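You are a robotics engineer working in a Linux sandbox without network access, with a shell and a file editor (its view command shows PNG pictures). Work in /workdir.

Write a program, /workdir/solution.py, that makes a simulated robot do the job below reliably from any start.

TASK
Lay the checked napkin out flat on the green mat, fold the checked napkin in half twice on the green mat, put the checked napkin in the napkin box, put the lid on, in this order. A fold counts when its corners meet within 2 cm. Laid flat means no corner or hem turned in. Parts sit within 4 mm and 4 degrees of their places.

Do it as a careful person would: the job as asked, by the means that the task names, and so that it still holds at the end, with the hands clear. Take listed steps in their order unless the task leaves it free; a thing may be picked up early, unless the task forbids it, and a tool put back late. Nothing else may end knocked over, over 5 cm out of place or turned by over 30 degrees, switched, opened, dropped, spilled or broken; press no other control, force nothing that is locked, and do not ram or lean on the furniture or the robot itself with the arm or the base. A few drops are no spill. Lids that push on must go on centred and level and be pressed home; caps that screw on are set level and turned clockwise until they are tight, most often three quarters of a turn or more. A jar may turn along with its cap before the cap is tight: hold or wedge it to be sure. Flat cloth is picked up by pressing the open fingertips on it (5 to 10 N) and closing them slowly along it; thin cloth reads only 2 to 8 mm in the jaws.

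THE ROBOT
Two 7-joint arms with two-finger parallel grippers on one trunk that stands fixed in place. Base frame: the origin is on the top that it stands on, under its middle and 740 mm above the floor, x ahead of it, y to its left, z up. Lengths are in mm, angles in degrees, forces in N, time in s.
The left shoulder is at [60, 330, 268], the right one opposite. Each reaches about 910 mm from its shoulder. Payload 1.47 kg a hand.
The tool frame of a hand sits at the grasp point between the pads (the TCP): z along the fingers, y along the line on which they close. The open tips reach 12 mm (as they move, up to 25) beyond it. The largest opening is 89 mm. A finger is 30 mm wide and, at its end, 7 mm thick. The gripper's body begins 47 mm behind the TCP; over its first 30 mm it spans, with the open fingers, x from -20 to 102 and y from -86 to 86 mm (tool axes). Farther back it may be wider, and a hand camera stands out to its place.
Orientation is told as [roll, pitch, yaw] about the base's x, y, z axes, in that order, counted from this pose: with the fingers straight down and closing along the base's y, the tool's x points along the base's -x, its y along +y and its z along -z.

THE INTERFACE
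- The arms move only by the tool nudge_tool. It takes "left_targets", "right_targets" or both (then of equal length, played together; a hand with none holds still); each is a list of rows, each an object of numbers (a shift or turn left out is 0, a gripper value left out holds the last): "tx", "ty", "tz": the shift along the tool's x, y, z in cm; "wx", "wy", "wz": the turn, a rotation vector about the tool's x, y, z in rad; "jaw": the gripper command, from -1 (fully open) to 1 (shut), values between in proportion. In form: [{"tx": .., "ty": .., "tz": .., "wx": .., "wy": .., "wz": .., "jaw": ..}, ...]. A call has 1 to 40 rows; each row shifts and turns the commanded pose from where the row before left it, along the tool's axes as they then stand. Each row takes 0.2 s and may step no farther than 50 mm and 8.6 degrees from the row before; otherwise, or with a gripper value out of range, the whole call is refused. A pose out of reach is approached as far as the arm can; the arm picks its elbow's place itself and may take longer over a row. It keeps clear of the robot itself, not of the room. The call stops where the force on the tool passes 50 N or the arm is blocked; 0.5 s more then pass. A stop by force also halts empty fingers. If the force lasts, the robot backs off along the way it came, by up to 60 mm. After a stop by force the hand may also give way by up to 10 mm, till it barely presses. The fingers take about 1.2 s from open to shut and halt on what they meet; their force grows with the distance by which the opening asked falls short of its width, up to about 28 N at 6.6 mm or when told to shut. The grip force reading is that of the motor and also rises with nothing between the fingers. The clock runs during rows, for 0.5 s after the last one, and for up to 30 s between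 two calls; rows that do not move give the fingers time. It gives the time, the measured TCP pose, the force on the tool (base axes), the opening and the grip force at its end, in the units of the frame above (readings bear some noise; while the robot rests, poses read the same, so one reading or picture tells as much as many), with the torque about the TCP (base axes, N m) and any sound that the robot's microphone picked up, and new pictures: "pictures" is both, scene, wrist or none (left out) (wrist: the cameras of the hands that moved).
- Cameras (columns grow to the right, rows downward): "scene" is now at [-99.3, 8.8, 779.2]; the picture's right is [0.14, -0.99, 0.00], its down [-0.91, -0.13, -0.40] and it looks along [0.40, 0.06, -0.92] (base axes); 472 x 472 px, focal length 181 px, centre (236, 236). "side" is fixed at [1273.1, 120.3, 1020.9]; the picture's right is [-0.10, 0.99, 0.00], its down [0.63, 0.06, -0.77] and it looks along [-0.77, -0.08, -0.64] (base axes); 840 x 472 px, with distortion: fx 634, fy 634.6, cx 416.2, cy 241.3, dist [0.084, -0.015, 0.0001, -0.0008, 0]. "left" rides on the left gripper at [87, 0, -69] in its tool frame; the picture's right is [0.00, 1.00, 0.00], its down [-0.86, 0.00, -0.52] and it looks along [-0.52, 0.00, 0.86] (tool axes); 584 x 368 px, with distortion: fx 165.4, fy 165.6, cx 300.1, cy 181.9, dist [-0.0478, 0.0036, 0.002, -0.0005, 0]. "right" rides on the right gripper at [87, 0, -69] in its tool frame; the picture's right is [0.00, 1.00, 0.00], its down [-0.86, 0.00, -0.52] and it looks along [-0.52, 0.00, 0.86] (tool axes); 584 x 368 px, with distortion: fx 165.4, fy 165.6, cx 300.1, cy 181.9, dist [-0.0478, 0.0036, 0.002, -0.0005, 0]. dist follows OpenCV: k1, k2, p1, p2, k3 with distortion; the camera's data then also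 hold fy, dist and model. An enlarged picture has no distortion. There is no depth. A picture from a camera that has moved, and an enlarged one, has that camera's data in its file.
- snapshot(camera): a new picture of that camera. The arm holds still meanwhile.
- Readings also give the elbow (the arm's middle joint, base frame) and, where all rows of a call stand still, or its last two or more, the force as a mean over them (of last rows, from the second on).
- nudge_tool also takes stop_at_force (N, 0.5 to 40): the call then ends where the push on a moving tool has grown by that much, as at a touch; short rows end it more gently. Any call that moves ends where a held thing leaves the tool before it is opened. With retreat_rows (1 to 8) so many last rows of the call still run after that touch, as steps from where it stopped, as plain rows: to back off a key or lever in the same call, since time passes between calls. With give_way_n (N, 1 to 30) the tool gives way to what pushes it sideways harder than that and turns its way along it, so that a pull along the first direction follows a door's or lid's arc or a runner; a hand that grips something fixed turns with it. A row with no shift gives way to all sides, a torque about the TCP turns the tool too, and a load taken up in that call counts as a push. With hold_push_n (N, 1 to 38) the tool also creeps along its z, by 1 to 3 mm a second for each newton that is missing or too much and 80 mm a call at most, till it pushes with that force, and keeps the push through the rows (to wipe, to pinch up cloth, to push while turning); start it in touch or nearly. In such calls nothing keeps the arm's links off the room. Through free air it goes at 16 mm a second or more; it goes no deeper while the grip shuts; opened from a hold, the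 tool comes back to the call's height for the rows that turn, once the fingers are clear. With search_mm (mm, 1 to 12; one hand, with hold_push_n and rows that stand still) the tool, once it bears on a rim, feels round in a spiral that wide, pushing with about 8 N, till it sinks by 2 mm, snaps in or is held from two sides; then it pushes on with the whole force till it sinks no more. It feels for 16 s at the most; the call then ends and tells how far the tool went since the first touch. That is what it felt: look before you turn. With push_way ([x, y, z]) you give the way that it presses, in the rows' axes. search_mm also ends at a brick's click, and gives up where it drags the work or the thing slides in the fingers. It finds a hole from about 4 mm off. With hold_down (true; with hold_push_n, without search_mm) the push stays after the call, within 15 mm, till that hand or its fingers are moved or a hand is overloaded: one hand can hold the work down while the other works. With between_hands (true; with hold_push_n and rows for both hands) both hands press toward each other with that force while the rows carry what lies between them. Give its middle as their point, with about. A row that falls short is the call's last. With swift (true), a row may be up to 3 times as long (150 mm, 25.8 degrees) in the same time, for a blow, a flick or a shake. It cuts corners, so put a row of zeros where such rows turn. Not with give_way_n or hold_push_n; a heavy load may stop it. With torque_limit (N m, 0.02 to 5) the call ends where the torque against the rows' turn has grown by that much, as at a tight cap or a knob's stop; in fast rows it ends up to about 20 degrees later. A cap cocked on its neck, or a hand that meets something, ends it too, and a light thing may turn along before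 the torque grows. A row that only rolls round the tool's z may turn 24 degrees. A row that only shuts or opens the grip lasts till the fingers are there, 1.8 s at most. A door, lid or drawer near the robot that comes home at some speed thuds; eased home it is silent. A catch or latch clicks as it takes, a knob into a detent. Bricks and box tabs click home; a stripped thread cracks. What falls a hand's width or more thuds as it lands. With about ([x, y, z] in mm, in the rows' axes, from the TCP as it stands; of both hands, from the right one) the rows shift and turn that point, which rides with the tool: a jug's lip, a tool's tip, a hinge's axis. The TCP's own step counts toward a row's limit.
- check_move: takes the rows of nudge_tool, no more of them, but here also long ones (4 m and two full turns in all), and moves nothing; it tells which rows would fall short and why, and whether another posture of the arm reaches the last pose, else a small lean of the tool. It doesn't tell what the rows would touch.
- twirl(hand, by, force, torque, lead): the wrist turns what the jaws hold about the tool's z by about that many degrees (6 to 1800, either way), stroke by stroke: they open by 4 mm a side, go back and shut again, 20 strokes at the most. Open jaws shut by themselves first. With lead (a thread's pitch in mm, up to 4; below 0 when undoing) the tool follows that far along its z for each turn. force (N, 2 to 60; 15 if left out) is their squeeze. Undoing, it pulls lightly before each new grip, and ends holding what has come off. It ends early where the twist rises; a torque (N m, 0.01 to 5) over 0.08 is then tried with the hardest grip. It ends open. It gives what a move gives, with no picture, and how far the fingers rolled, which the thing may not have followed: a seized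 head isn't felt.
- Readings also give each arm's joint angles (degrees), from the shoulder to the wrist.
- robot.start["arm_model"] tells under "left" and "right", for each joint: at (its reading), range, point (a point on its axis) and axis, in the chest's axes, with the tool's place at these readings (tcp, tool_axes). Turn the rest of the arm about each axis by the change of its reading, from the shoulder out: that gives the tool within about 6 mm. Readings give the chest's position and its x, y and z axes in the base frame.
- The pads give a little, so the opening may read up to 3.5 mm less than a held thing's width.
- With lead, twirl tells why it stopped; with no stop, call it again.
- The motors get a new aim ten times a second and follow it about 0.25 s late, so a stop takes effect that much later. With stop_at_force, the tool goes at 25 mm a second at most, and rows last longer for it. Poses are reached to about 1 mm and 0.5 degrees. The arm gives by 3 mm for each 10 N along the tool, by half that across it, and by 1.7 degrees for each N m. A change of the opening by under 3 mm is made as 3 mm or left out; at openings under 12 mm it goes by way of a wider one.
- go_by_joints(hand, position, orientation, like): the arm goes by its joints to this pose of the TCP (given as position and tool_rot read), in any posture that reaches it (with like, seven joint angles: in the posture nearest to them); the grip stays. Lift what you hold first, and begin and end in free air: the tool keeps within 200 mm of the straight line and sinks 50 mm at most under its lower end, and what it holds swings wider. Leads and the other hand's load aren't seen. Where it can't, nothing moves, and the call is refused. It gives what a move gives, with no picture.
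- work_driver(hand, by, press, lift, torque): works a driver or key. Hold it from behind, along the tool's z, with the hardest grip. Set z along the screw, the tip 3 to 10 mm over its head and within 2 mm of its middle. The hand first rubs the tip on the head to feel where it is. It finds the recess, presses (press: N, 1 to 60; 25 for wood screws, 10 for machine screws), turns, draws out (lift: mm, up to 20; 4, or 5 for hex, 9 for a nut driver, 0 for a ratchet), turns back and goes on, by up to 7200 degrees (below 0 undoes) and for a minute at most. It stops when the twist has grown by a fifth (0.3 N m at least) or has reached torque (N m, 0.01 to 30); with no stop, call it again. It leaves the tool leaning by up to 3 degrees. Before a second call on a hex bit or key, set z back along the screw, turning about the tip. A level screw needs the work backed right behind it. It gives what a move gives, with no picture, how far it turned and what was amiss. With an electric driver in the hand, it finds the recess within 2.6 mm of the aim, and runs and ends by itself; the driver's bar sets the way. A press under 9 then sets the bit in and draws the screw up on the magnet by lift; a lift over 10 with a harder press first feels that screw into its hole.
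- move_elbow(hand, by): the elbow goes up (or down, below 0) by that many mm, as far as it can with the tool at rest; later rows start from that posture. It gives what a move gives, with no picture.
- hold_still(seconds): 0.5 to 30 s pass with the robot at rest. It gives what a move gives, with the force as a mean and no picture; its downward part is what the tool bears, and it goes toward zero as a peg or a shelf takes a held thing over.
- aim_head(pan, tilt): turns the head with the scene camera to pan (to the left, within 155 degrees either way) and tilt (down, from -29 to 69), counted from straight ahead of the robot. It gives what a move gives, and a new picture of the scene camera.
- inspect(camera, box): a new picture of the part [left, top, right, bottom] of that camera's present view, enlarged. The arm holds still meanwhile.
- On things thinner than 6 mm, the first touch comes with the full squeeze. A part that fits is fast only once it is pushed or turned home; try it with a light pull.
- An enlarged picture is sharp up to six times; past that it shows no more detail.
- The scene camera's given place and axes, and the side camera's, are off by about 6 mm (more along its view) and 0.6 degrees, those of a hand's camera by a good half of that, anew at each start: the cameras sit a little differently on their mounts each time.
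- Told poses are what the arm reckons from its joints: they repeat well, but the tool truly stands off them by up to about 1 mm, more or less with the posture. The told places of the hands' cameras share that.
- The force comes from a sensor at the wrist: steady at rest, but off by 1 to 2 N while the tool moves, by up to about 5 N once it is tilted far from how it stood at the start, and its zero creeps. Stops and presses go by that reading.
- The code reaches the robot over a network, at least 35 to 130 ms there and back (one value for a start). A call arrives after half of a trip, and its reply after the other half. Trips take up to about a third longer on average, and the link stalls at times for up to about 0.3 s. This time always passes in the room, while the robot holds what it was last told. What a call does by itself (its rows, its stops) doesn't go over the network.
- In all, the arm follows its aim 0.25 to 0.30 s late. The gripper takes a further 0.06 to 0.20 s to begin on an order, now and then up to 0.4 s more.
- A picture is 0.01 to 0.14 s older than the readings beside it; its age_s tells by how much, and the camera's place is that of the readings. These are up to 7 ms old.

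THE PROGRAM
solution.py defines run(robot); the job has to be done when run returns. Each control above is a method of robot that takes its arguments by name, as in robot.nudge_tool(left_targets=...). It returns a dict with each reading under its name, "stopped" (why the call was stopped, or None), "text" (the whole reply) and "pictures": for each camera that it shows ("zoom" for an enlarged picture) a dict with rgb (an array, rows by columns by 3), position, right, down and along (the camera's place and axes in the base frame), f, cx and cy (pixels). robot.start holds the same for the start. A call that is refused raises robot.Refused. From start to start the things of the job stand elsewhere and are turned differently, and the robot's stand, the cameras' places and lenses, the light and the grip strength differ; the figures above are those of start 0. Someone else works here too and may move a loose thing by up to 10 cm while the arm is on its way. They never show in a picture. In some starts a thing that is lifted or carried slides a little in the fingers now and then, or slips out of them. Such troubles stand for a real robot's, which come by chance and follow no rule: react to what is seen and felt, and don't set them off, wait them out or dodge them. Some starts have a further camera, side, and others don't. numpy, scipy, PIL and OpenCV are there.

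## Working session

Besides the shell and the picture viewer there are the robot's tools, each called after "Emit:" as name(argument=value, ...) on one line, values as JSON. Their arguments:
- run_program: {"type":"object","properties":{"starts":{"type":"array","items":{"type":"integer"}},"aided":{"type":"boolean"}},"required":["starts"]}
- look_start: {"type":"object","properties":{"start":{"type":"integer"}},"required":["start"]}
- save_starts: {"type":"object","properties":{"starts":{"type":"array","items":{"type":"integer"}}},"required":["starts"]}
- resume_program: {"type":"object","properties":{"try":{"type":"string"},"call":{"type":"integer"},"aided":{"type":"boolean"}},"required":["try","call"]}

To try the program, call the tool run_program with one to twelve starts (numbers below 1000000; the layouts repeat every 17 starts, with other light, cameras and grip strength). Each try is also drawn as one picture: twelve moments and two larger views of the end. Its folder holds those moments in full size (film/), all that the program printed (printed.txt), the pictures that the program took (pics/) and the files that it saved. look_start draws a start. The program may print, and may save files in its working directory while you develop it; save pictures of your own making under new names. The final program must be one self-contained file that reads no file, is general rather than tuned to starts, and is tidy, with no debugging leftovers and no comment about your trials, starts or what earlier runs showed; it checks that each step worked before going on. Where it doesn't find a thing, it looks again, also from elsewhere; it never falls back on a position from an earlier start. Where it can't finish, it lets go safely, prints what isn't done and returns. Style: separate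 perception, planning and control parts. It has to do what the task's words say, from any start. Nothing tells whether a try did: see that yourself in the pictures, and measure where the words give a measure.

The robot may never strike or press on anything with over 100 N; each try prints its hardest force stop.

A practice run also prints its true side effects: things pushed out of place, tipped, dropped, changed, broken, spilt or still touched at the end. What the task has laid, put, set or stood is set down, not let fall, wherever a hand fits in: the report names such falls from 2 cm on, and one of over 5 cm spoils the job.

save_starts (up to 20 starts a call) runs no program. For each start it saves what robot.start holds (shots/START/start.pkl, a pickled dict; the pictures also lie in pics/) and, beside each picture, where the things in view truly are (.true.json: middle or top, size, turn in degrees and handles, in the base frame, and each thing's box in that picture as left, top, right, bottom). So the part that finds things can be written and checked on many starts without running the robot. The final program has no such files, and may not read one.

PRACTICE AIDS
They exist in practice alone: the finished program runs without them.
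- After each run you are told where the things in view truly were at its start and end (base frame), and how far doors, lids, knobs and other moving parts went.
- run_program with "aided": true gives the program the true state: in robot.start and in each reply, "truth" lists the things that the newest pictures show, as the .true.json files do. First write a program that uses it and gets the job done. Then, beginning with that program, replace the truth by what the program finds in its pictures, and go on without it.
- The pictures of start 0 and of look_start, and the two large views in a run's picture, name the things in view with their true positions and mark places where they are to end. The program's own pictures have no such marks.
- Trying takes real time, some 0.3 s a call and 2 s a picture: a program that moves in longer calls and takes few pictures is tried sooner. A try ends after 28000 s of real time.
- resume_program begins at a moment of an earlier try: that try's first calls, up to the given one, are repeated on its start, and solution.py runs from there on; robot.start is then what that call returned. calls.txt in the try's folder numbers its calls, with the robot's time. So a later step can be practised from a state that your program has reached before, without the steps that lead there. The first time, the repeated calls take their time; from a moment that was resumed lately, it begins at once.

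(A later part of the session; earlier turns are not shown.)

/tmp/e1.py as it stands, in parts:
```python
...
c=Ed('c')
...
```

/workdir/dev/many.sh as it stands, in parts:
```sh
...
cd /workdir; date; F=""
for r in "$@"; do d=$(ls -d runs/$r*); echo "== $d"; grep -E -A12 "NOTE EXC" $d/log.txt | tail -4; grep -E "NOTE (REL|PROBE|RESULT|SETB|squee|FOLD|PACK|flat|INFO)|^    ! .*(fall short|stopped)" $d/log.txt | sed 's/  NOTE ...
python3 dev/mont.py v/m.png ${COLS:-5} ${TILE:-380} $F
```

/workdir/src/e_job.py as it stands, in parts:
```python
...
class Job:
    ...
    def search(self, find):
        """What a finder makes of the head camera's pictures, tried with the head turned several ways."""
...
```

```bash
cd /workdir && sed -n 250,494p src/b_see.py
```

```text
    count, labels = cv2.connectedComponents(tidy(pale, cv2.MORPH_OPEN, 3).astype(np.uint8))
    outlines = []
    for blob in (labels == k for k in range(1, count)):
        grown = tidy(blob, cv2.MORPH_DILATE, 7)
        glare = (wood & grown & (np.abs(tint - 0.6) < 0.1)).sum() > 0.4 * (wood & grown & ~blob).sum()
        if blob.sum() > 60 and np.percentile(light[blob], 75) > 1 and not glare:
            outlines.append(top.places(cv2.approxPolyDP(cv2.convexHull(largest_contour(grown)), 1, True)))
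    return outlines


# ----- napkin -------------------------------------------------------------------------

OUTLINE_STEP = 2.


@dataclass
class Corner:
    """A tip of the cloth's outline; `quality` tells how much it looks like a corner of the napkin."""
    place: np.ndarray
    index: int
    back: np.ndarray
    ahead: np.ndarray
    angle: float
    quality: float

    @property
    def inward(self):
        return unit(self.back + self.ahead)

    @property
    def clear(self):
        return self.quality > 0.4


@dataclass
class Cloth:
    """The napkin from above; its outline runs anticlockwise."""
    top: TopView
    mask: np.ndarray
    outline: np.ndarray
    weave: np.ndarray
    corners: list = field(default_factory=list)

    @property
    def share(self):
        """How much of the flat napkin's area it covers."""
        return float(self.mask.sum() * self.top.step ** 2) / NAPKIN ** 2

    @property
    def centre(self):
        return self.top.xy[self.mask].mean(0)

    def along_outline(self, index, start, stop):
        """The outline from `start` to `stop` mm after the point `index`; before it where negative."""
        steps = np.arange(start, stop + np.sign(stop - start), np.sign(stop - start) * OUTLINE_STEP)
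        return self.outline[(index + np.round(steps / OUTLINE_STEP).astype(int)) % len(self.outline)]

    def covers(self, places):
        return self.top.read(self.mask, np.asarray(places))

    def run_to_edge(self, starts, direction):
        """How far lines from the starts mostly run before they leave the cloth."""
        steps = np.arange(0, 130, 0.5)
        on_cloth = self.covers(starts[:, None] + steps[:, None] * direction) & (steps < steps[-1])
        return float(np.median(steps[on_cloth.argmin(1)]))

    def corner_near(self, place, inward_a, inward_b, leeway=20):
        """Where the two edges meet that leave a corner near a place roughly along the given ways."""
        for depth, nearest in ((leeway + 10, leeway), (25, 10), (25, 8)):
            offsets = np.arange(nearest, nearest + 27, 3)[:, None]
            for along, across in ((inward_a, inward_b), (inward_b, inward_a)):
                place = place + (depth - self.run_to_edge(place + depth * along + offsets * across, -along)) * along
        return place

    def weave_at(self, place, radius=30):
        near = self.weave[np.linalg.norm(self.top.xy - place, axis=-1) < radius]
        return near.sum() / (np.abs(near).sum() + 1e-6)

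    def follows_checks(self, place, along):
        """From 1 where the checks round a place run with a direction to -1 where they run aslant."""
        return float((self.weave_at(place) * np.exp(-4j * np.radians(heading(along)))).real)

    def along_checks(self, place, along):
        """The run of the checks round a place that is nearest to a direction."""
        return turned(along, wrap(np.angle(self.weave_at(place), deg=True) / 4 - heading(along), 90))

    def between_stripes(self, place, across):
        """The nearest place in a direction where one stripe of the checks ends and the next begins."""
        steps, offsets = np.arange(-38, 39), np.arange(-9, 10)
        patch = self.top.read(self.top.rgb, place + steps[:, None, None] * across + offsets[:, None] * left_of(across))
        shade, window = greenness(patch).mean(1), np.hanning(len(steps))
        wave = (window * (shade - np.average(shade, weights=window))) @ np.exp(1j * np.pi * steps / STRIPE)
        return place + wrap((np.angle(wave) / np.pi + 0.5) * STRIPE, STRIPE) * across


def cloth_mask(top, mat):
    """Where the napkin is: told from the mat by its colour, and from the wood by its pale checks."""
    rgb = cv2.GaussianBlur(top.rgb, (0, 0), 0.8)
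    depth = np.minimum((top.xy - mat.low).min(-1), (mat.high - top.xy).min(-1))
    green = is_green(rgb) & (depth > 0)
    if not green.any():
        return np.zeros_like(green)
    limit = 0.3 * np.median(greenness(rgb)[green])
    not_mat = (greenness(rgb) < limit) & (warmth(rgb) > -0.02) & (rgb.sum(-1) > 60)
    mask = not_mat & (depth > 6)
    wood = (depth < -12) & (warmth(rgb) > 0.1)
    if wood.any():
        pale = not_mat & (depth <= 6) & (warmth(rgb) < 0.55 * np.median(warmth(rgb)[wood]))
        pale = tidy(pale, cv2.MORPH_OPEN, 9)
        mask |= tidy(mask | pale, cv2.MORPH_CLOSE, 35) & not_mat & (depth <= 6)
    for shoulder in SHOULDER.values():
        mask &= np.linalg.norm(top.xy - shoulder, axis=-1) > 95
    return tidy(tidy(mask, cv2.MORPH_OPEN, 5), cv2.MORPH_CLOSE, 5)


def cloth_from(top, mask):
    contour = largest_contour(mask)
    if contour is None or cv2.contourArea(contour) < 2500:
        return None
    mask = cv2.drawContours(np.zeros(top.seen.shape, np.uint8), [contour], -1, 1, -1) > 0
    cloth = Cloth(top, mask, even_outline(top.places(contour)), weave_of(top, mask))
    cloth.corners = find_corners(cloth)
    return cloth


def find_cloth(view, mat, window=None):
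    top = TopView(view, *(window or (mat.low - 30, mat.high + 30)), z=1.)
    return cloth_from(top, cloth_mask(top, mat))


def find_packed_cloth(view, box):
    """The napkin as far as it lies within the rim of the box, seen from above."""
    top = TopView(view, box.centre - 170, box.centre + 170, z=7.)
    rgb = cv2.GaussianBlur(top.rgb, (0, 0), 0.8)
    floor = top.seen & top.inside(replace(box, side=BOX_INSIDE - 2).corners())
    return cloth_from(top, tidy(floor & (warmth(rgb) > -0.02) & ~is_green(rgb), cv2.MORPH_OPEN, 5))


def even_outline(points):
    if np.sum(points[:, 0] * np.roll(points[:, 1], -1) - points[:, 1] * np.roll(points[:, 0], -1)) < 0:
        points = points[::-1]
    points = sum(np.roll(points, k, 0) for k in range(-2, 3)) / 5
    run = np.concatenate([[0], np.cumsum(np.linalg.norm(np.diff(points, axis=0), axis=1))])
    steps = np.arange(0, run[-1], OUTLINE_STEP)
    return np.stack([np.interp(steps, run, points[:, k]) for k in range(2)], 1)


def weave_of(top, mask):
    """The run of the checks at each place: a complex number with four times their heading."""
    shade = cv2.GaussianBlur(np.log(top.rgb[..., 1:].sum(-1) + 20), (0, 0), 1.5)
    slope = cv2.Sobel(shade, cv2.CV_32F, 0, 1) + 1j * cv2.Sobel(shade, cv2.CV_32F, 1, 0)
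    inner = tidy(mask, cv2.MORPH_ERODE, 11)
    strength = np.minimum(np.abs(slope), np.percentile(np.abs(slope)[mask], 85)) ** 2
    return inner * strength * np.exp(4j * np.angle(slope))


def find_corners(cloth):
    outline, span = cloth.outline, int(26 / OUTLINE_STEP)
    back, ahead = np.roll(outline, span, 0) - outline, np.roll(outline, -span, 0) - outline
    angles = np.degrees(np.arctan2(back[:, 1], back[:, 0]) - np.arctan2(ahead[:, 1], ahead[:, 0])) % 360
    sharpest = np.min([np.roll(angles, k) for k in range(-span, span + 1)], 0)
    corners = []
    for index in np.flatnonzero((angles == sharpest) & (angles < 145)):
        (a, way_a, rough_a), (b, way_b, rough_b) = (
            fit_line(cloth.along_outline(index, sign * 6, sign * 42)) for sign in (-1, 1))
        angle = (heading(way_a) - heading(way_b)) % 360
        place = crossing(a, way_a, b, way_b)
        blunt = length(place - outline[index])
        checks = cloth.follows_checks(outline[index] + 32 * unit(way_a + way_b),
                                      turned(unit(way_a + way_b), 45))
        quality = (np.exp(-((angle - 90) / 24) ** 2 - (max(rough_a, rough_b) / 2.5) ** 2 - (blunt / 10) ** 2)
                   * np.clip(0.4 + checks, 0, 1))
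        corners.append(Corner(place if blunt < 5 else outline[index], index, way_a, way_b, angle, quality))
    return corners


def outer_square(cloth):
    """The corners, anticlockwise, of the four straight lines that the outline mostly runs along."""
    rough = cv2.boxPoints(cv2.minAreaRect(cloth.outline.astype(np.float32))).astype(float)
    if left_of(rough[1] - rough[0]) @ (rough[2] - rough[1]) < 0:
        rough = rough[::-1]
    sides = list(zip(rough, np.roll(rough, -1, 0)))
    nearest = np.argmin([distance_to_segment(cloth.outline, a, b) for a, b in sides], 0)
    lines = []
    for k, (a, b) in enumerate(sides):
        points = cloth.outline[nearest == k]
        if len(points) < 10:
            return rough
        line = cv2.fitLine(points.astype(np.float32), cv2.DIST_HUBER, 0, 0.01, 0.01)[:, 0].astype(float)
        lines.append((line[2:], line[:2]))
    return np.array([crossing(*lines[k - 1], *lines[k]) for k in range(4)])


def cloth_corners(cloth):
    """The corners of a napkin that lies square, in the order of `outer_square`."""
    rough = outer_square(cloth)
    return np.array([cloth.corner_near(p, unit(rough[k - 1] - p), unit(rough[k - 3] - p)) for k, p in enumerate(rough)])


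def side_lengths(corners):
    return np.linalg.norm(np.roll(corners, -1, 0) - corners, axis=1)


def straying(cloth, corners):
    """How far the outline strays from a quadrangle."""
    to_sides = [distance_to_segment(cloth.outline, a, b) for a, b in zip(corners, np.roll(corners, -1, 0))]
    return float(np.min(to_sides, 0).max())


def shortfalls(cloth, corners):
    """How far short the outline falls of each corner of a quadrangle."""
    return np.linalg.norm(cloth.outline[:, None] - corners, axis=-1).min(0)


def unevenness(cloth):
    """By how much the outline misses that of the flat napkin; zero or less with no corner or hem turned in."""
    corners = outer_square(cloth)
    skew = abs(length(corners[0] - corners[2]) - length(corners[1] - corners[3]))
    DEV.note('flat?', side_lengths(corners), 'stray', straying(cloth, corners), 'short', shortfalls(cloth, corners), 'skew', skew, 'share', round(cloth.share, 2).__repr__())
    return max(NAPKIN - 3 - side_lengths(corners).min(), straying(cloth, corners) - 8,
               shortfalls(cloth, corners).max() - 8.5, (skew - 28) / 3)


def is_spread(cloth):
    """Whether the outline shows no more than waves and narrow flaps, which stroking can open."""
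    corners = outer_square(cloth)
    return (side_lengths(corners).min() > NAPKIN - 35 and straying(cloth, corners) < 23
            and shortfalls(cloth, corners).max() < 31)


def is_folded(cloth, times):
    """Whether the outline is that of the napkin folded in half once or twice, with its edges meeting."""
    corners = outer_square(cloth)
    DEV.note('FOLD', times, side_lengths(corners), straying(cloth, corners), shortfalls(cloth, corners))
    excess = np.sort(side_lengths(corners)) - NAPKIN / np.array([2, 2, times, times])
    return -16 < excess.min() and excess.max() < 24 and excess.mean() < 14 and straying(cloth, corners) < 15


def rim_is_clear(view, box):
    """Whether the rim of the box shows all round, so that no cloth hangs over it."""
    top = TopView(view, box.centre - 170, box.centre + 170, z=BOX.top)
    corners = replace(box, side=BOX.side - 3).corners()
    rim = np.linspace(corners, np.roll(corners, -1, 0), 50)
    DEV.note('RIM', top.read(tidy(is_blue(top.rgb), cv2.MORPH_DILATE, 9) | ~top.seen, rim).mean(0) * 100)
    return top.read(tidy(is_blue(top.rgb), cv2.MORPH_DILATE, 9) | ~top.seen, rim).mean(0).min() > 0.7
```

```bash
cd /workdir && cat dev/hook.py; ls runs | tail -30; nproc; free -g
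```

```text
# ---- development hook (not in the final program) ----
import time as _time, pickle as _pickle, glob as _glob, traceback as _tb, os as _os
np.set_printoptions(precision=1, suppress=True, linewidth=220)
class _Dev:
    def __init__(s): s.f=open('log.txt','a',buffering=1); s.n=0; s.k=0; s.t0=_time.time(); s.truth={}; s.clock=0; s.base=0
    def note(s,*a): print('  NOTE',*[round(float(x),1) if isinstance(x,(float,np.floating)) else x for x in a],file=s.f)
    def show(s,cloth,marks=None,text=''):
        t=cloth.top; im=np.ascontiguousarray(np.clip(t.rgb,0,255).astype(np.uint8)[::-1,::-1,::-1]); H,W=im.shape[:2]
        px=lambda p:(int(round(W-1-(p[1]-t.low[1])/t.step)),int(round(H-1-(p[0]-t.low[0])/t.step)))
        if marks is None: s.k+=1; s.cloth=cloth
        for c in cloth.corners:
            if c.quality>0.15: cv2.putText(im,'%d'%(c.quality*100),px(c.place-c.inward*24+[-6,14]),0,0.6,(0,0,255) if c.quality>0.4 else (255,0,0),2)
        for p in (marks if marks is not None else []): cv2.drawMarker(im,px(p),(0,0,0),cv2.MARKER_CROSS,16,2)
        for p in s.truth.get('checked napkin',{}).get('own_corners',[]): cv2.circle(im,px(p),3,(255,255,0),1)
        cv2.putText(im,f'call {s.n+s.base} '+text,(4,H-8),0,0.6,(255,255,255),2)
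        cv2.imwrite(f'top_{s.k:02d}.png',im)
        if text: s.note('plan',text)
    def plan(s,lay):
        s.show(s.cloth,lay.hold.places,f"{lay.hold.kind}{' FLIP' if lay.hold.flip else ''} w{lay.hold.width:.0f} {''.join(h[0] for h in lay.grasp.yaws)} t{lay.turn:.0f} c{heading(lay.course):.0f} {lay.profile[0][0]:.0f}")
    def save(s,view,tag): cv2.imwrite(f'peek_{s.n+s.base:04d}_{tag}.png',view.picture['rgb'][:,:,::-1])
    def stage(s,job,name,extra=None):
        if s.clock>MAXCLOCK and name=='unfold': raise GiveUp('dev time cap')
        st={k:v for k,v in job.__dict__.items() if k not in('arms','eyes')}; st['extra']=extra
        st['history']=[(l.hold.__dict__,l.grasp.yaws,l.turn,l.course,l.origin,l.profile) for l in job.history]
        st['blocks']={k:dict(v.__dict__) for k,v in job.blocks.items()}; st['homes']={k:dict(v.__dict__) for k,v in job.homes.items()}; st['mat']=dict(job.mat.__dict__)
        _pickle.dump((s.clock,st,job.eyes.mounts,job.arms.aim),open(f'state_{s.n+s.base:04d}.pkl','wb')); s.note('STAGE',name,'call',s.n+s.base)
    def restore(s,job,folder):
        clock=job.arms.readings['clock']; best=None
        for f in sorted(_glob.glob(f'/workdir/runs/{folder}/state_*.pkl')):
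            d=_pickle.load(open(f,'rb'))
            if d[0]<=clock+0.3: best=d; s.base=int(f[-8:-4])
        c,st,mounts,aim=best; job.__dict__.update(st); job.eyes.mounts=mounts
        job.blocks={k:Block(**v) for k,v in st['blocks'].items()}; job.homes={k:Block(**v) for k,v in st.get('homes',{}).items()}; job.mat=Mat(**st['mat'])
        job.history=[Lay(Grasp(Hold(**{k:v for k,v in a.items() if k in Hold.__dataclass_fields__}),y),*r) for a,y,*r in st.get('history',[])]
        s.note('restored',c,clock)
    def peek(s,arms,tag,on=True,box=(210,130,390,270)):
        if PEEK and on:
            for h in HANDS:
                d=arms.call('inspect',camera=h,box=list(box)); cv2.imwrite(f'peek_{s.n+s.base:04d}_{tag}_{h[0]}.png',d['pictures']['zoom']['rgb'][:,:,::-1])
    def shot(s,arms,h,tag,box=(200,130,400,270)):
        if PEEK: d=arms.call('inspect',camera=h,box=list(box)); cv2.imwrite(f'peek_{s.n+s.base:04d}_{tag}_{h[0]}.png',d['pictures']['zoom']['rgb'][:,:,::-1])
    def corners(s,job,lay,tag):
        hands=list(lay.grasp.yaws)
        if PEEK and tag not in('before','end'):
            for h in (hands if tag=='pinched' else hands[-1:]):
                d=job.arms.call('inspect',camera=h,box=[110,50,490,310]); cv2.imwrite(f'peek_{s.n+s.base:04d}_{tag}_{h[0]}.png',d['pictures']['zoom']['rgb'][:,:,::-1])
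        if 'checked napkin' not in s.truth: return
        C=np.array(s.truth['checked napkin']['own_corners'],float)
        o,c=(lay.grasp.middle,lay.hold.inward) if tag in('before','pinched','tent') else (lay.origin,-lay.course)
        if tag=='before':
            u=(C[:,:2]-o)@c; v=(C[:,:2]-o)@left_of(c); s.order=np.lexsort((v,u>u.mean())) if len(hands)==2 else np.arange(4)
        C=C[s.order]; s.note('REL',tag,np.round(np.c_[(C[:,:2]-o)@c,(C[:,:2]-o)@left_of(c),C[:,2]]).astype(int).tolist())
        if tag=='end':
            D=np.linalg.norm(C[:,None]-C,axis=-1); s.note('RESULT',np.round(np.sort(D[np.triu_indices(4,1)])).astype(int).tolist(),'top',s.truth['checked napkin']['top_z'])
    def lay(s,grasp): return Lay(grasp,0,-grasp.hold.inward,grasp.middle,[(0,0)])
    def rel(s,grasp,tag):
        if 'checked napkin' not in s.truth: return
        C=np.array(s.truth['checked napkin']['own_corners'],float)[s.order]; o,c=grasp.middle,grasp.hold.inward
        s.note('REL',tag,np.round(np.c_[(C[:,:2]-o)@c,(C[:,:2]-o)@left_of(c),C[:,2]]).astype(int).tolist())
    def wrap(s,robot):
        dev=s
        class Proxy:
            start=robot.start; Refused=robot.Refused
            def __getattr__(p,name):
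                def f(**k):
                    d=getattr(robot,name)(**k); dev.n+=1; dev.clock=d.get('clock',dev.clock)
                    opts={a:b for a,b in k.items() if 'targets' not in a}; rows=len(k.get('left_targets') or k.get('right_targets') or [])
                    hs=[h for h in HANDS if h+'_targets' in k and name!='check_move']
                    print(f"[{dev.n+dev.base} {_time.time()-dev.t0:.0f}s c{dev.clock}] {name[:5]} {rows or ''} {opts or ''}",*[f"{h[0]}:{np.array(d[h+'_position'])} {np.array(d[h+'_tool_rot'])} F{d[h+'_force']} M{d[h+'_moment']} o{d[h+'_opening']} g{d[h+'_gripper_force']:.0f} j{[round(x) for x in d[h+'_joint angles'][2::2]]}" for h in hs],file=dev.f)
                    for l in d['text'].split('\n'):
                        if not l.startswith(('left_','right_','clock','chest','head ')) and 'times; it has' not in l and 'joints allow' not in l and l!='taken' and 'stops so far' not in l: print('    !',l,file=dev.f)
                    for t in d.get('truth') or []:
                        if 'centre' in t and d.get('pictures') and 'shirt' not in t['name']:
                            old=dev.truth.get(t['name']); dev.truth[t['name']]=t
                            if 'own_corners' in t:
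                                if old is None or old['own_corners']!=t['own_corners']:
                                    C=np.array(t['own_corners']); D=np.linalg.norm(C[:,None]-C,axis=-1)
                                    print('  TRUE napkin',C.astype(int).tolist(),'open',t['lies_open'],'top',t['top_z'],'d',np.round(D[[0,1,2,3,0,1],[1,2,3,0,2,3]]).astype(int).tolist(),file=dev.f)
                            elif old is None or (old['centre'],old['yaw'])!=(t['centre'],t['yaw']): print('  TRUE',t['name'],t['centre'],t['yaw'],'tilt',t.get('tilt'),t.get('foot_top_z'),file=dev.f)
                    return d
                return f
        return Proxy()
DEV=_Dev(); PEEK=True; MAXCLOCK=430
_run=run
def run(robot):
    try: (experiment if 'experiment' in globals() else _run)(DEV.wrap(robot))
    except Exception: DEV.note('EXCEPTION',_tb.format_exc()); print(_tb.format_exc()[-600:])
071_start14
071_start15
071_start2
071_start3
071_start4
071_start5
071_start6
071_start7
071_start9
072_start8
073_start8
074_start8
075_start8
076_start8
077_start8
078_start8
079_start0
079_start1
079_start10
079_start12
079_start14
079_start15
079_start2
079_start3
079_start4
079_start5
079_start6
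079_start7
080_start8
081_start8
2
               total        used        free      shared  buff/cache   available
Mem:               3           0           3           0           0           3
Swap:              0           0           0
```

```bash
cd /workdir && for s in 0 1 2 3 4 5 6 7 10 12 14 15; do echo "== $s"; grep -E "NOTE (REL (before|hang|end)|RESULT|FOLD)|flat\?" runs/079_start$s/log.txt | tac | awk '/flat\?/{n++; if(n>1) next} {print}' | tac | sed 's/  NOTE //; s/, /,/g' | cut -c1-150 | head -13; done
```

```text
== 0
flat? [308.8 306.7 317.5 303.1] stray 3.6 short [3.8 3.  0.7 2.9] skew 15.2 share 1.01
REL before [[-151,-157,4],[-131,139,16],[158,-146,10],[155,161,5]]
REL hang [[244,-158,35],[233,141,50],[269,-148,33],[268,160,34]]
REL end [[153,-159,1],[124,128,1],[158,-149,14],[157,161,4]]
RESULT [17,46,279,289,309,319] top 16.0
FOLD 1 [318.2 160.6 323.9 161.8] 5.7 [1.6 0.9 8.9 2.8]
REL before [[-125,48,1],[-156,81,4],[163,68,1],[153,73,14]]
REL hang [[293,57,30],[274,90,25],[293,73,13],[303,81,30]]
REL end [[154,72,9],[153,101,1],[171,85,7],[159,86,24]]
RESULT [21,21,22,25,28,30] top 24.0
FOLD 2 [165.8 178.8 161.1 167. ] 13.6 [12.9  1.3 18.   3.2]
REL before [[110,92,1],[109,63,9],[127,75,7],[115,77,24]]
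REL end [[-95,81,5],[-99,66,14],[-88,63,16],[-106,66,26]]
== 1
flat? [321.1 315.9 316.  317.3] stray 21.9 short [31.5  5.5  5.4  0.9] skew 4.3 share 1.06
REL before [[-152,-143,1],[-127,116,1],[153,-149,1],[155,153,3]]
REL hang [[287,-152,35],[292,122,56],[287,-154,36],[296,155,32]]
REL end [[153,-158,10],[130,119,4],[156,-156,7],[159,152,8]]
RESULT [5,44,276,278,308,310] top 17.0
FOLD 1 [319.8 161.4 320.4 159.9] 4.8 [0.2 1.2 7.2 2.5]
REL before [[-122,50,4],[-155,79,8],[155,75,10],[153,78,7]]
REL hang [[279,53,52],[285,85,29],[309,84,31],[304,86,35]]
REL end [[132,46,3],[158,81,1],[167,85,5],[165,86,5]]
RESULT [2,9,11,44,52,53] top 26.0
FOLD 2 [161.8 165.3 163.2 164.6] 6.8 [1.3 7.4 4.9 4.7]
REL before [[116,71,1],[88,38,3],[126,74,5],[124,75,5]]
REL end [[-95,69,6],[-130,37,6],[-98,70,12],[-98,69,13]]
== 2
flat? [322.4 304.8 312.9 310.4] stray 11.8 short [ 4.5 17.9  2.1  2.2] skew 14.2 share 1.03
== 3
flat? [255.5 146.3 164.6 447.7] stray 39.2 short [46.   5.6 12.   2.2] skew 67.7 share 0.48
== 4
flat? [311.5 286.7 314.7 324.7] stray 12.9 short [ 2.1  8.   0.3 11.4] skew 28.6 share 1.01
REL before [[-155,-161,1],[-159,147,11],[153,-153,1],[153,153,10]]
REL hang [[251,-156,33],[239,146,33],[267,-155,35],[269,151,33]]
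REL end [[155,-160,3],[157,154,1],[156,-157,3],[158,154,11]]
RESULT [3,10,310,310,313,313] top 13.0
FOLD 1 [171.  464.3 155.9 431.8] 75.2 [ 7.9  7.3  0.2 38.6]
== 5
flat? [314.4 321.  312.8 313.5] stray 9.6 short [ 4.9 11.5  0.5  5.5] skew 3.4 share 1.05
REL before [[-156,-156,8],[-155,150,10],[153,-155,1],[158,150,10]]
REL hang [[283,-158,34],[281,147,33],[290,-145,35],[311,148,33]]
REL end [[151,-158,1],[149,152,1],[149,-156,3],[153,150,17]]
RESULT [4,17,306,308,309,310] top 17.0
FOLD 1 [321.5 157.5 318.6 163.3] 5.6 [1.9 8.1 4.  2.9]
REL before [[-154,75,1],[-152,80,17],[154,74,3],[157,76,1]]
REL hang [[291,81,27],[274,88,30],[299,84,30],[296,87,26]]
REL end [[163,76,2],[158,81,1],[167,82,3],[166,86,1]]
RESULT [4,7,7,8,9,10] top 23.0
FOLD 2 [163.3 163.4 159.8 162.6] 9.0 [ 1.9 13.3  3.3  3.7]
REL before [[124,80,1],[125,76,3],[116,76,1],[120,70,2]]
REL end [[-102,87,7],[-100,81,9],[-103,86,5],[-104,83,7]]
== 6
flat? [315.4 316.3 317.2 314.3] stray 5.7 short [2.  2.9 6.7 1.4] skew 10.6 share 1.06
REL before [[-157,-151,3],[-148,155,11],[157,-157,4],[156,146,10]]
REL hang [[286,-155,33],[287,154,42],[299,-157,33],[311,140,36]]
REL end [[158,-156,1],[150,156,1],[158,-157,9],[159,147,17]]
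RESULT [8,20,303,304,312,313] top 22.0
FOLD 1 [318.7 158.5 320.8 162.1] 11.5 [0.9 0.8 3.5 6. ]
REL before [[-160,63,1],[-151,72,17],[151,82,1],[152,82,9]]
REL hang [[276,64,14],[254,84,38],[277,96,40],[309,97,46]]
REL end [[157,76,16],[144,97,1],[137,110,1],[137,113,8]]
RESULT [8,15,19,29,42,43] top 21.0
FOLD 2 [155.8 166.3 186.2 162.5] 14.7 [ 3.6  6.7 19.1 10.4]
== 7
flat? [315.1 312.6 314.2 316.3] stray 6.4 short [1.7 3.5 7.  2.9] skew 2.1 share 1.05
REL before [[-154,-156,1],[-151,151,8],[159,-153,1],[159,152,1]]
REL hang [[286,-159,32],[273,147,37],[294,-156,32],[284,149,32]]
REL end [[159,-161,1],[156,153,1],[160,-159,1],[161,150,1]]
RESULT [1,6,310,311,312,313] top 14.0
FOLD 1 [317.5 156.9 316.6 163.3] 4.5 [0.9 1.1 3.4 5.4]
REL before [[-157,76,1],[-155,81,1],[156,80,1],[155,81,1]]
REL hang [[300,79,24],[293,91,30],[302,91,25],[308,93,33]]
REL end [[170,78,1],[156,89,3],[167,93,1],[165,94,2]]
RESULT [2,10,12,15,16,18] top 24.0
FOLD 2 [166.8 164.5 163.1 161.5] 4.0 [4.5 4.3 3.2 2.9]
REL before [[129,78,1],[127,79,2],[117,75,3],[131,64,1]]
REL end [[-95,80,10],[-95,79,11],[-92,75,11],[-92,68,11]]
== 10
flat? [321.4 303.6 310.2 315.9] stray 19.8 short [ 2.3  6.9 24.9 12.4] skew 3.1 share 1.03
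REL before [[-145,-159,9],[-141,139,9],[137,-143,11],[148,159,13]]
REL hang [[270,-150,47],[281,140,50],[304,-146,47],[302,157,37]]
REL end [[129,-169,1],[140,129,1],[132,-152,12],[151,150,15]]
RESULT [20,28,282,298,303,320] top 20.0
FOLD 1 [322.2 159.8 328.1 159.8] 11.7 [ 2.7 11.1 16.7  4.9]
REL before [[-134,67,1],[-155,78,15],[164,60,1],[147,63,12]]
REL hang [[299,76,48],[271,101,42],[292,69,14],[317,66,38]]
REL end [[142,79,10],[146,105,3],[181,75,2],[164,69,14]]
RESULT [22,25,27,40,42,46] top 27.0
FOLD 2 [167.1 188.6 176.7 164.3] 27.5 [ 3.4  5.8 35.5  6.8]
REL before [[141,62,2],[102,69,10],[108,95,3],[123,57,14]]
REL end [[-89,70,9],[-117,77,15],[-108,96,6],[-105,63,19]]
== 12
flat? [317.9 309.  313.5 305.1] stray 2.8 short [1.6 3.5 0.8 4.1] skew 8.2 share 1.03
REL before [[-156,-157,1],[-153,156,4],[143,-163,1],[157,146,5]]
REL hang [[282,-159,33],[285,151,35],[293,-163,39],[295,148,32]]
REL end [[156,-161,8],[155,154,1],[152,-162,9],[158,148,9]]
RESULT [4,10,310,310,316,316] top 15.0
FOLD 1 [318.6 162.5 320.1 162.5] 4.2 [0.6 2.2 5.2 5.6]
REL before [[-162,74,1],[-157,78,9],[154,73,9],[153,77,8]]
REL hang [[283,75,9],[280,90,26],[303,89,33],[302,92,33]]
REL end [[180,78,4],[162,95,1],[159,90,11],[158,95,11]]
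RESULT [5,11,12,25,25,28] top 17.0
FOLD 2 [164.7 165.6 169.3 163.4] 14.2 [ 3.   1.3 16.7  2. ]
REL before [[118,84,11],[139,66,4],[122,85,1],[118,79,11]]
REL end [[-89,74,17],[-64,50,11],[-79,71,5],[-95,72,13]]
== 14
flat? [317.8 315.5 316.9 320.6] stray 4.3 short [4.4 3.7 3.  2.6] skew 16.7 share 1.07
REL before [[-154,-150,1],[-152,160,7],[150,-166,6],[156,145,9]]
REL hang [[285,-153,35],[279,156,34],[305,-160,35],[321,138,37]]
REL end [[156,-156,5],[158,159,1],[157,-163,10],[158,147,14]]
RESULT [9,18,304,310,316,323] top 16.0
FOLD 1 [315.8 164.4 331.5 165. ] 5.8 [0.5 1.3 5.6 8.3]
REL before [[-164,73,1],[-152,74,14],[152,78,5],[158,79,10]]
REL hang [[286,78,7],[268,84,30],[291,81,21],[310,88,24]]
REL end [[179,79,7],[141,72,1],[170,83,15],[170,86,21]]
RESULT [7,12,18,34,38,39] top 21.0
FOLD 2 [166.  166.5 168.9 164.8] 4.4 [5.6 2.8 6.7 3.1]
REL before [[128,75,21],[98,63,1],[136,67,7],[128,71,15]]
REL end [[-86,58,16],[-82,56,5],[-73,49,15],[-84,51,15]]
== 15
flat? [315.1 312.8 318.3 322.3] stray 5.4 short [6.1 0.1 0.5 5.1] skew 4.6 share 1.07
REL before [[-149,-161,2],[-155,148,14],[156,-154,11],[157,154,6]]
REL hang [[253,-158,34],[232,143,37],[276,-145,36],[266,155,33]]
REL end [[155,-159,1],[130,131,2],[157,-155,11],[158,155,6]]
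RESULT [11,37,287,291,310,314] top 12.0
FOLD 1 [319.3 160.4 322.4 163.1] 2.9 [2.8 0.4 4.7 4.4]
REL before [[-130,50,2],[-155,77,6],[159,76,1],[155,78,11]]
REL hang [[295,65,43],[271,93,33],[308,89,26],[321,85,35]]
REL end [[137,65,2],[154,98,1],[165,95,1],[161,90,18]]
RESULT [11,18,20,37,38,41] top 18.0
FOLD 2 [164.5 163.4 162.6 161.9] 2.6 [2.5 2.1 3.9 2.9]
REL before [[131,79,1],[100,53,2],[121,84,1],[126,75,18]]
REL end [[-80,75,9],[-110,50,6],[-88,80,5],[-99,74,22]]
```

```bash
cd /workdir && ls runs | sed 's/_start/ /' | awk '{a[$1]=a[$1]" "$2} END{for(k in a) print k":"a[k]}' | sort | sed -n 18,45p | tr '\n' ';'; echo; ls -d src_*; for r in runs/02[2-9]_* runs/03[0-9]_*; do l=$(grep -E "STAGE folded once|STAGE fold" -B12 $r/log.txt 2>/dev/null | grep "TRUE napkin" | head -1 | cut -c14-150); [ -n "$l" ] && echo "$r $l"; done | head -40
```

```text
019: 3;020: 0 14 15 3 4 7;021: 0 12 14 15 3 4 7 9;022: 0 12 14 15 3 4 7 9;023: 3;024: 0;025: 0;026: 0;027: 0 1 12 14 15 2 3 4 5 7 8 9;028: 0 1 10 12 2 3 4 5 6 7 8 9;029: 2;030: 6;031: 2;032: 2;033: 2;034: 2;035: 2;036: 2;037: 2;038: 2;039: 1 10 11 13 14 16 2 3 4 5 7 8;040: 8;041: 8;042: 8;043: 8;044: 8;045: 8;046: 8;
src_022
src_033
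src_056
src_066
src_068
src_071
src_078
runs/022_start14  [[548, 17, 3], [246, 36, 4], [246, 48, 5], [553, 41, 6]] open 0.47 top 16.0 d [303, 12, 307, 25, 304, 307]
runs/022_start3  [[477, 89, 4], [167, 102, 3], [171, 118, 11], [475, 103, 1]] open 0.48 top 15.0 d [310, 18, 305, 14, 307, 308]
runs/022_start7  [[250, -67, 1], [247, -51, 5], [550, -40, 3], [552, -60, 1]] open 0.48 top 17.0 d [17, 303, 20, 302, 301, 305]
runs/022_start9  [[512, -91, 3], [497, -92, 1], [200, -115, 1], [206, -95, 3]] open 0.48 top 17.0 d [15, 298, 21, 306, 313, 291]
runs/027_start3  [[204, -118, 12], [506, -110, 8], [503, -79, 3], [217, -101, 10]] open 0.49 top 16.0 d [302, 32, 287, 21, 302, 289]
runs/027_start9  [[180, 116, 20], [183, 80, 8], [485, 82, 5], [493, 93, 3]] open 0.51 top 20.0 d [38, 302, 14, 314, 307, 310]
runs/028_start1  [[481, -174, 11], [441, -165, 6], [459, 132, 5], [470, 136, 12]] open 0.5 top 23.0 d [41, 298, 14, 310, 307, 302]
runs/028_start10  [[469, -204, 13], [454, 104, 2], [446, 99, 2], [418, -172, 1]] open 0.48 top 20.0 d [309, 9, 272, 61, 304, 278]
runs/028_start2  [[310, 155, 3], [298, -151, 20], [274, -152, 5], [294, 159, 6]] open 0.5 top 20.0 d [307, 28, 312, 17, 309, 310]
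runs/028_start5  [[461, 144, 2], [222, -19, 9], [203, -8, 1], [464, 160, 9]] open 0.52 top 14.0 d [289, 23, 310, 18, 299, 301]
runs/028_start6  [[298, 82, 13], [305, 81, 16], [315, -225, 4], [293, -227, 1]] open 0.49 top 16.0 d [8, 306, 22, 309, 308, 309]
runs/028_start7  [[314, -143, 22], [287, -161, 1], [296, 151, 3], [315, 150, 3]] open 0.51 top 22.0 d [39, 312, 19, 294, 295, 312]
runs/028_start8  [[539, 142, 5], [523, 145, 17], [513, -163, 4], [527, -172, 1]] open 0.49 top 21.0 d [20, 308, 17, 314, 306, 317]
runs/028_start9  [[205, -128, 3], [214, -128, 11], [211, 171, 15], [205, 183, 1]] open 0.5 top 16.0 d [12, 299, 19, 311, 299, 311]
runs/038_start2  [[308, -63, 2], [307, -66, 8], [301, -68, 2], [324, -79, 3]] open 0.25 top 27.0 d [7, 9, 26, 23, 9, 22]
runs/039_start1  [[543, 79, 6], [532, 76, 19], [229, 74, 6], [234, 75, 5]] open 0.48 top 19.0 d [17, 303, 5, 309, 314, 298]
runs/039_start10  [[538, 76, 1], [515, 63, 30], [219, 71, 1], [236, 44, 6]] open 0.47 top 30.0 d [39, 298, 32, 304, 319, 281]
runs/039_start11  [[228, 68, 12], [534, 78, 3], [546, 74, 6], [235, 78, 1]] open 0.48 top 21.0 d [306, 13, 311, 16, 318, 299]
runs/039_start13  [[226, 77, 1], [232, 79, 1], [538, 80, 9], [519, 48, 3]] open 0.49 top 20.0 d [6, 306, 38, 294, 312, 289]
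runs/039_start14  [[545, 79, 1], [541, 77, 10], [226, 79, 1], [228, 77, 1]] open 0.48 top 19.0 d [10, 315, 3, 317, 319, 313]
runs/039_start16  [[578, 26, 1], [568, 33, 1], [263, 51, 13], [268, 50, 11]] open 0.49 top 19.0 d [12, 306, 5, 311, 316, 301]
runs/039_start2  [[234, 79, 1], [536, 66, 6], [543, 79, 10], [233, 79, 8]] open 0.48 top 16.0 d [302, 15, 310, 7, 309, 303]
runs/039_start3  [[520, -78, 2], [513, -79, 1], [201, -78, 10], [202, -79, 11]] open 0.48 top 16.0 d [7, 312, 2, 318, 319, 311]
runs/039_start4  [[148, 54, 9], [463, 80, 1], [469, 78, 1], [162, 73, 11]] open 0.48 top 17.0 d [316, 6, 307, 24, 322, 301]
runs/039_start5  [[542, 82, 1], [541, 80, 1], [228, 81, 4], [230, 78, 8]] open 0.49 top 16.0 d [2, 313, 5, 312, 314, 311]
runs/039_start7  [[233, 83, 8], [233, 78, 7], [544, 79, 12], [542, 80, 12]] open 0.48 top 16.0 d [5, 311, 2, 309, 311, 309]
runs/039_start8  [[200, 76, 1], [202, 78, 1], [516, 81, 3], [515, 79, 4]] open 0.48 top 17.0 d [3, 314, 2, 315, 316, 313]
```

```bash
cd /workdir && for s in 1 2 10 5 15; do echo "== $s"; grep -E "TRUE napkin|NOTE plan|spread" runs/079_start$s/log.txt | sed 's/  NOTE //; s/  TRUE napkin//; s/, /,/g' | python3 -c "
import sys,re
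for l in sys.stdin:
    m=re.match(r' (\[\[.*\]\]) open (\S+) top (\S+) d (.*)',l)
    if m:
        C=eval(m.group(1)); print('   z',[c[2] for c in C],'top',m.group(3),m.group(4))
    else: print(l.strip()[:60])
" | awk '/middle/{exit} {print}' | tail -16; done
```

```text
== 1
plan hem w308 lr t-9 c180 -393
   z [2, 1, 7, 14] top 14.0 [278,256,291,309,422,378]
spread 17.4
   z [4, 2, 1, 1] top 8.0 [277,272,301,311,436,380]
plan hem FLIP w308 rl t-0 c180 -393
   z [11, 7, 8, 12] top 17.0 [271,276,274,300,433,356]
spread 18.8
   z [3, 7, 8, 9] top 13.0 [279,276,311,313,438,392]
spread 19.2
   z [3, 18, 7, 10] top 18.0 [291,279,308,312,439,401]
plan hem FLIP w308 lr t3 c0 -393
   z [4, 1, 1, 1] top 9.0 [288,276,314,313,440,400]
spread 17.3
   z [2, 1, 1, 1] top 8.0 [281,278,310,312,440,392]
plan hem w308 rl t89 c0 -393
   z [3, 1, 1, 1] top 12.0 [285,260,305,302,427,385]
== 2
plan loose w414 rl t-4 c0 -321
   z [13, 1, 1, 1] top 19.0 [294,259,263,304,60,428]
plan loose w308 rl t43 c180 -369
   z [8, 1, 6, 1] top 32.0 [257,222,164,213,75,70]
plan tip w308 r t121 c90 -450
   z [5, 1, 17, 1] top 31.0 [202,270,132,191,102,389]
plan loose w414 rl t-4 c0 -321
   z [1, 2, 1, 1] top 23.0 [211,277,285,238,97,404]
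plan loose w308 lr t-37 c180 -369
   z [6, 2, 1, 1] top 24.0 [304,236,298,258,385,393]
plan hem w308 rl t-3 c0 -393
   z [1, 1, 1, 1] top 14.0 [306,296,299,283,424,414]
spread 6.6
   z [3, 1, 1, 1] top 14.0 [303,305,300,292,430,418]
plan hem FLIP w308 rl t-90 c180 -393
   z [5, 27, 17, 9] top 38.0 [86,89,102,234,146,158]
== 10
plan tip w308 r t-38 c90 -450
   z [5, 0, 3, 1] top 41.0 [153,252,283,117,400,47]
plan loose w414 rl t-3 c180 -321
   z [17, 16, 16, 1] top 39.0 [175,259,250,234,393,64]
plan loose w308 lr t33 c0 -369
   z [25, 6, 23, 1] top 30.0 [153,213,257,224,347,110]
plan loose w308 lr t-4 c0 -369
   z [1, 2, 11, 4] top 33.0 [167,190,240,176,319,212]
plan loose w308 rl t5 c180 -369
   z [1, 1, 3, 13] top 26.0 [299,270,248,265,412,349]
plan hem w308 rl t1 c0 -393
   z [1, 1, 11, 31] top 31.0 [282,290,294,244,389,394]
spread 16.7
   z [1, 1, 6, 4] top 17.0 [280,295,308,256,393,411]
plan hem FLIP w308 lr t-3 c0 -393
   z [9, 9, 13, 11] top 14.0 [298,289,302,283,433,396]
== 5
plan loose w414 rl t1 c180 -321
   z [6, 1, 1, 1] top 21.0 [296,230,232,298,103,399]
plan loose w308 lr t47 c0 -369
   z [1, 6, 1, 1] top 28.0 [253,252,280,300,395,369]
plan hem w308 lr t5 c180 -393
   z [12, 6, 1, 1] top 12.0 [294,242,299,313,422,387]
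spread 16.9
   z [7, 1, 1, 1] top 12.0 [294,245,309,313,433,383]
plan hem FLIP w308 rl t-0 c180 -393
   z [1, 2, 9, 12] top 14.0 [294,248,300,301,430,375]
spread 14.4
   z [1, 3, 7, 9] top 13.0 [298,252,309,310,438,386]
plan hem FLIP w308 rl t89 c180 -393
   z [8, 1, 14, 12] top 14.0 [309,298,308,301,433,427]
spread 3.0
   z [8, 1, 10, 10] top 11.0 [309,305,313,306,438,434]
== 15
box [453.0,89.0,20.0] 167.0 tilt 0 [0.0,40.0]
box [445.0,288.0,20.0] -180.0 tilt 0 [0.0,40.0]
plan tip w308 r t-125 c90 -450
   z [1, 7, 2, 1] top 29.0 [175,122,289,234,55,409]
plan loose w414 rl t1 c0 -321
   z [15, 1, 1, 5] top 30.0 [266,237,281,274,32,420]
plan loose w308 rl t37 c180 -319
   z [1, 1, 1, 1] top 28.0 [238,307,257,252,340,402]
plan hem w308 rl t-2 c0 -393
   z [19, 1, 1, 1] top 19.0 [260,311,296,293,416,403]
spread 14.5
   z [13, 1, 1, 1] top 15.0 [258,310,309,301,430,402]
plan hem FLIP w308 lr t-2 c0 -393
   z [2, 21, 7, 14] top 21.0 [297,303,283,291,435,394]
spread 11.9
   z [2, 14, 6, 11] top 14.0 [309,311,308,305,439,433]
```

```bash
cd /workdir && cat > dev/zs.py <<'E'
import sys,re,numpy as np
for f in sys.argv[1:]:
    print('==',f); out=[]; last=None
    for l in open(f+'/log.txt'):
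        m=re.match(r'  TRUE napkin (\[\[.*\]\]) open (\S+) top (\S+) d (.*)',l)
        if m:
            C=np.array(eval(m.group(1))); 
            tag=''
            if last is not None:
                c=np.array([np.cos(np.radians(last)),np.sin(np.radians(last))]); u=C[:,:2]@c; held=np.argsort(-u)[:2]
                tag=' '.join(('*' if k in held else '')+str(C[k,2]) for k in range(4))
            if out: out[-1]+=f'  | {tag} {m.group(4).replace(" ","")}'
        elif 'NOTE plan' in l:
            if 'middle' in l: break
            last=float(re.search(r' c(-?\d+)',l).group(1)); out.append(' '.join(l.split()[2:-1]))
    for o in out:
        if o.startswith('hem'): print(o[:230])
E
python3 dev/zs.py runs/079_start{0,4,6,7,12,14,1,5,15} runs/071_start*
```

```text
== runs/079_start0
hem w308 rl t2 c0  | 1 8 *1 *1 [308,300,313,285,438,415]  | 1 8 *2 *1 [307,302,305,298,434,424]  | 1 7 *3 *1 [306,298,306,303,435,423]
hem FLIP w308 rl t-93 c180  | 5 *16 *4 10 [287,297,309,307,441,406]
== runs/079_start4
hem w308 rl t1 c0  | 14 5 *1 *1 [305,256,308,296,389,435]  | 10 6 *1 *1 [308,253,306,307,395,434]
hem FLIP w308 lr t-4 c0  | *1 *1 11 10 [308,308,313,306,433,441]
== runs/079_start6
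hem w308 lr t1 c180  | 3 5 *10 *15 [313,305,291,291,434,413]  | 3 4 *10 *11 [314,303,304,306,432,436]
== runs/079_start7
hem w308 lr t6 c180  | 1 1 *1 *17 [314,297,303,306,435,427]  | 1 1 *1 *8 [313,305,310,307,438,435]
== runs/079_start12
hem w308 rl t-0 c0  | *1 4 5 *1 [305,312,305,297,429,433]  | *2 4 5 *1 [313,311,306,298,435,433]  | *1 4 5 *1 [314,311,306,298,436,434]  | *1 4 5 *1 [313,311,309,299,436,435]
== runs/079_start14
hem w308 lr t5 c180  | *2 6 1 *11 [299,304,298,294,434,410]  | *1 5 1 *7 [308,308,303,297,438,422]
hem FLIP w308 rl t2 c180  | 6 *16 *14 2 [299,303,299,304,434,418]  | 6 *9 *7 1 [311,308,310,304,444,428]
== runs/079_start1
hem w308 lr t-9 c180  | 2 *1 *7 14 [278,256,291,309,422,378]  | 4 *2 *1 1 [277,272,301,311,436,380]
hem FLIP w308 rl t-0 c180  | *11 7 8 *12 [271,276,274,300,433,356]  | *3 7 8 *9 [279,276,311,313,438,392]  | *3 18 7 *10 [291,279,308,312,439,401]
hem FLIP w308 lr t3 c0  | *4 1 1 *1 [288,276,314,313,440,400]  | *2 1 1 *1 [281,278,310,312,440,392]
hem w308 rl t89 c0  | 3 1 *1 *1 [285,260,305,302,427,385]
== runs/079_start5
hem w308 lr t5 c180  | 12 *6 *1 1 [294,242,299,313,422,387]  | 7 *1 *1 1 [294,245,309,313,433,383]
hem FLIP w308 rl t-0 c180  | *1 2 9 *12 [294,248,300,301,430,375]  | *1 3 7 *9 [298,252,309,310,438,386]
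hem FLIP w308 rl t89 c180  | 8 1 *14 *12 [309,298,308,301,433,427]  | 8 1 *10 *10 [309,305,313,306,438,434]
== runs/079_start15
hem w308 rl t-2 c0  | 19 *1 *1 1 [260,311,296,293,416,403]  | 13 *1 *1 1 [258,310,309,301,430,402]
hem FLIP w308 lr t-2 c0  | *2 21 7 *14 [297,303,283,291,435,394]  | *2 14 6 *11 [309,311,308,305,439,433]
== runs/071_start0
hem w308 rl t-2 c0  | *4 *11 3 1 [299,300,312,315,435,431]  | *4 *8 1 1 [302,307,312,311,432,440]
== runs/071_start1
hem w308 lr t-7 c180  | 2 *1 *1 1 [279,268,263,293,418,360]
hem w308 rl t7 c0  | *6 1 1 *1 [277,276,285,288,433,359]
hem w308 rl t88 c0  | 3 1 *1 *1 [277,271,288,286,434,356]
hem w308 lr t89 c180  | *13 1 1 *8 [273,275,287,275,430,352]
hem w308 rl t2 c0  | 12 *1 *1 6 [273,262,279,288,423,352]
== runs/071_start10
hem w308 rl t3 c0  | *1 *11 7 1 [310,311,312,301,443,430]
== runs/071_start14
hem w308 lr t6 c180  | 4 3 *1 *1 [307,301,290,286,433,404]  | 3 4 *1 *1 [308,313,287,285,436,406]
hem w308 rl t-1 c0  | *1 *1 1 1 [305,305,290,286,434,403]  | *1 *1 1 1 [314,308,292,286,440,407]
hem w308 lr t91 c180  | 1 *1 *1 1 [305,309,280,289,434,401]
== runs/071_start15
hem w308 rl t42 c0  | 10 *1 *1 1 [296,313,294,307,419,437]  | 11 *1 *1 1 [283,310,313,303,429,426]
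== runs/071_start2
hem w308 rl t-3 c0  | 14 1 *1 *1 [312,307,311,294,424,441]  | 14 1 *1 *1 [311,313,310,301,427,445]  | 7 1 *1 *1 [312,311,311,307,434,444]
== runs/071_start3
== runs/071_start4
hem w308 rl t-4 c0  | 1 5 *1 *1 [313,304,310,298,441,426]  | 1 2 *1 *1 [313,305,311,312,445,433]
== runs/071_start5
hem w308 lr t0 c180  | 1 1 *1 *1 [315,301,300,306,434,430]  | 1 1 *1 *1 [315,308,300,299,439,425]  | 1 1 *1 *1 [312,313,300,301,438,429]
hem w308 lr t-86 c180  | 1 *1 *1 1 [291,312,293,306,431,419]  | 1 *1 *1 1 [282,303,305,311,432,417]
== runs/071_start6
hem w308 lr t-0 c180  | *7 *2 6 1 [291,307,308,306,434,423]  | *4 *4 2 1 [305,311,306,312,445,427]
== runs/071_start7
hem w308 lr t-7 c180  | 10 1 *1 *1 [312,302,286,271,427,400]
hem w308 rl t3 c0  | *2 *1 1 1 [310,303,290,279,434,400]
hem w308 lr t87 c180  | 2 *1 *1 1 [292,310,280,302,426,411]  | 2 *1 *1 1 [285,313,282,307,421,420]
== runs/071_start9
hem w308 rl t-2 c0  | *2 *20 9 1 [296,299,312,310,441,419]  | *1 *5 9 1 [303,306,310,311,442,428]
```

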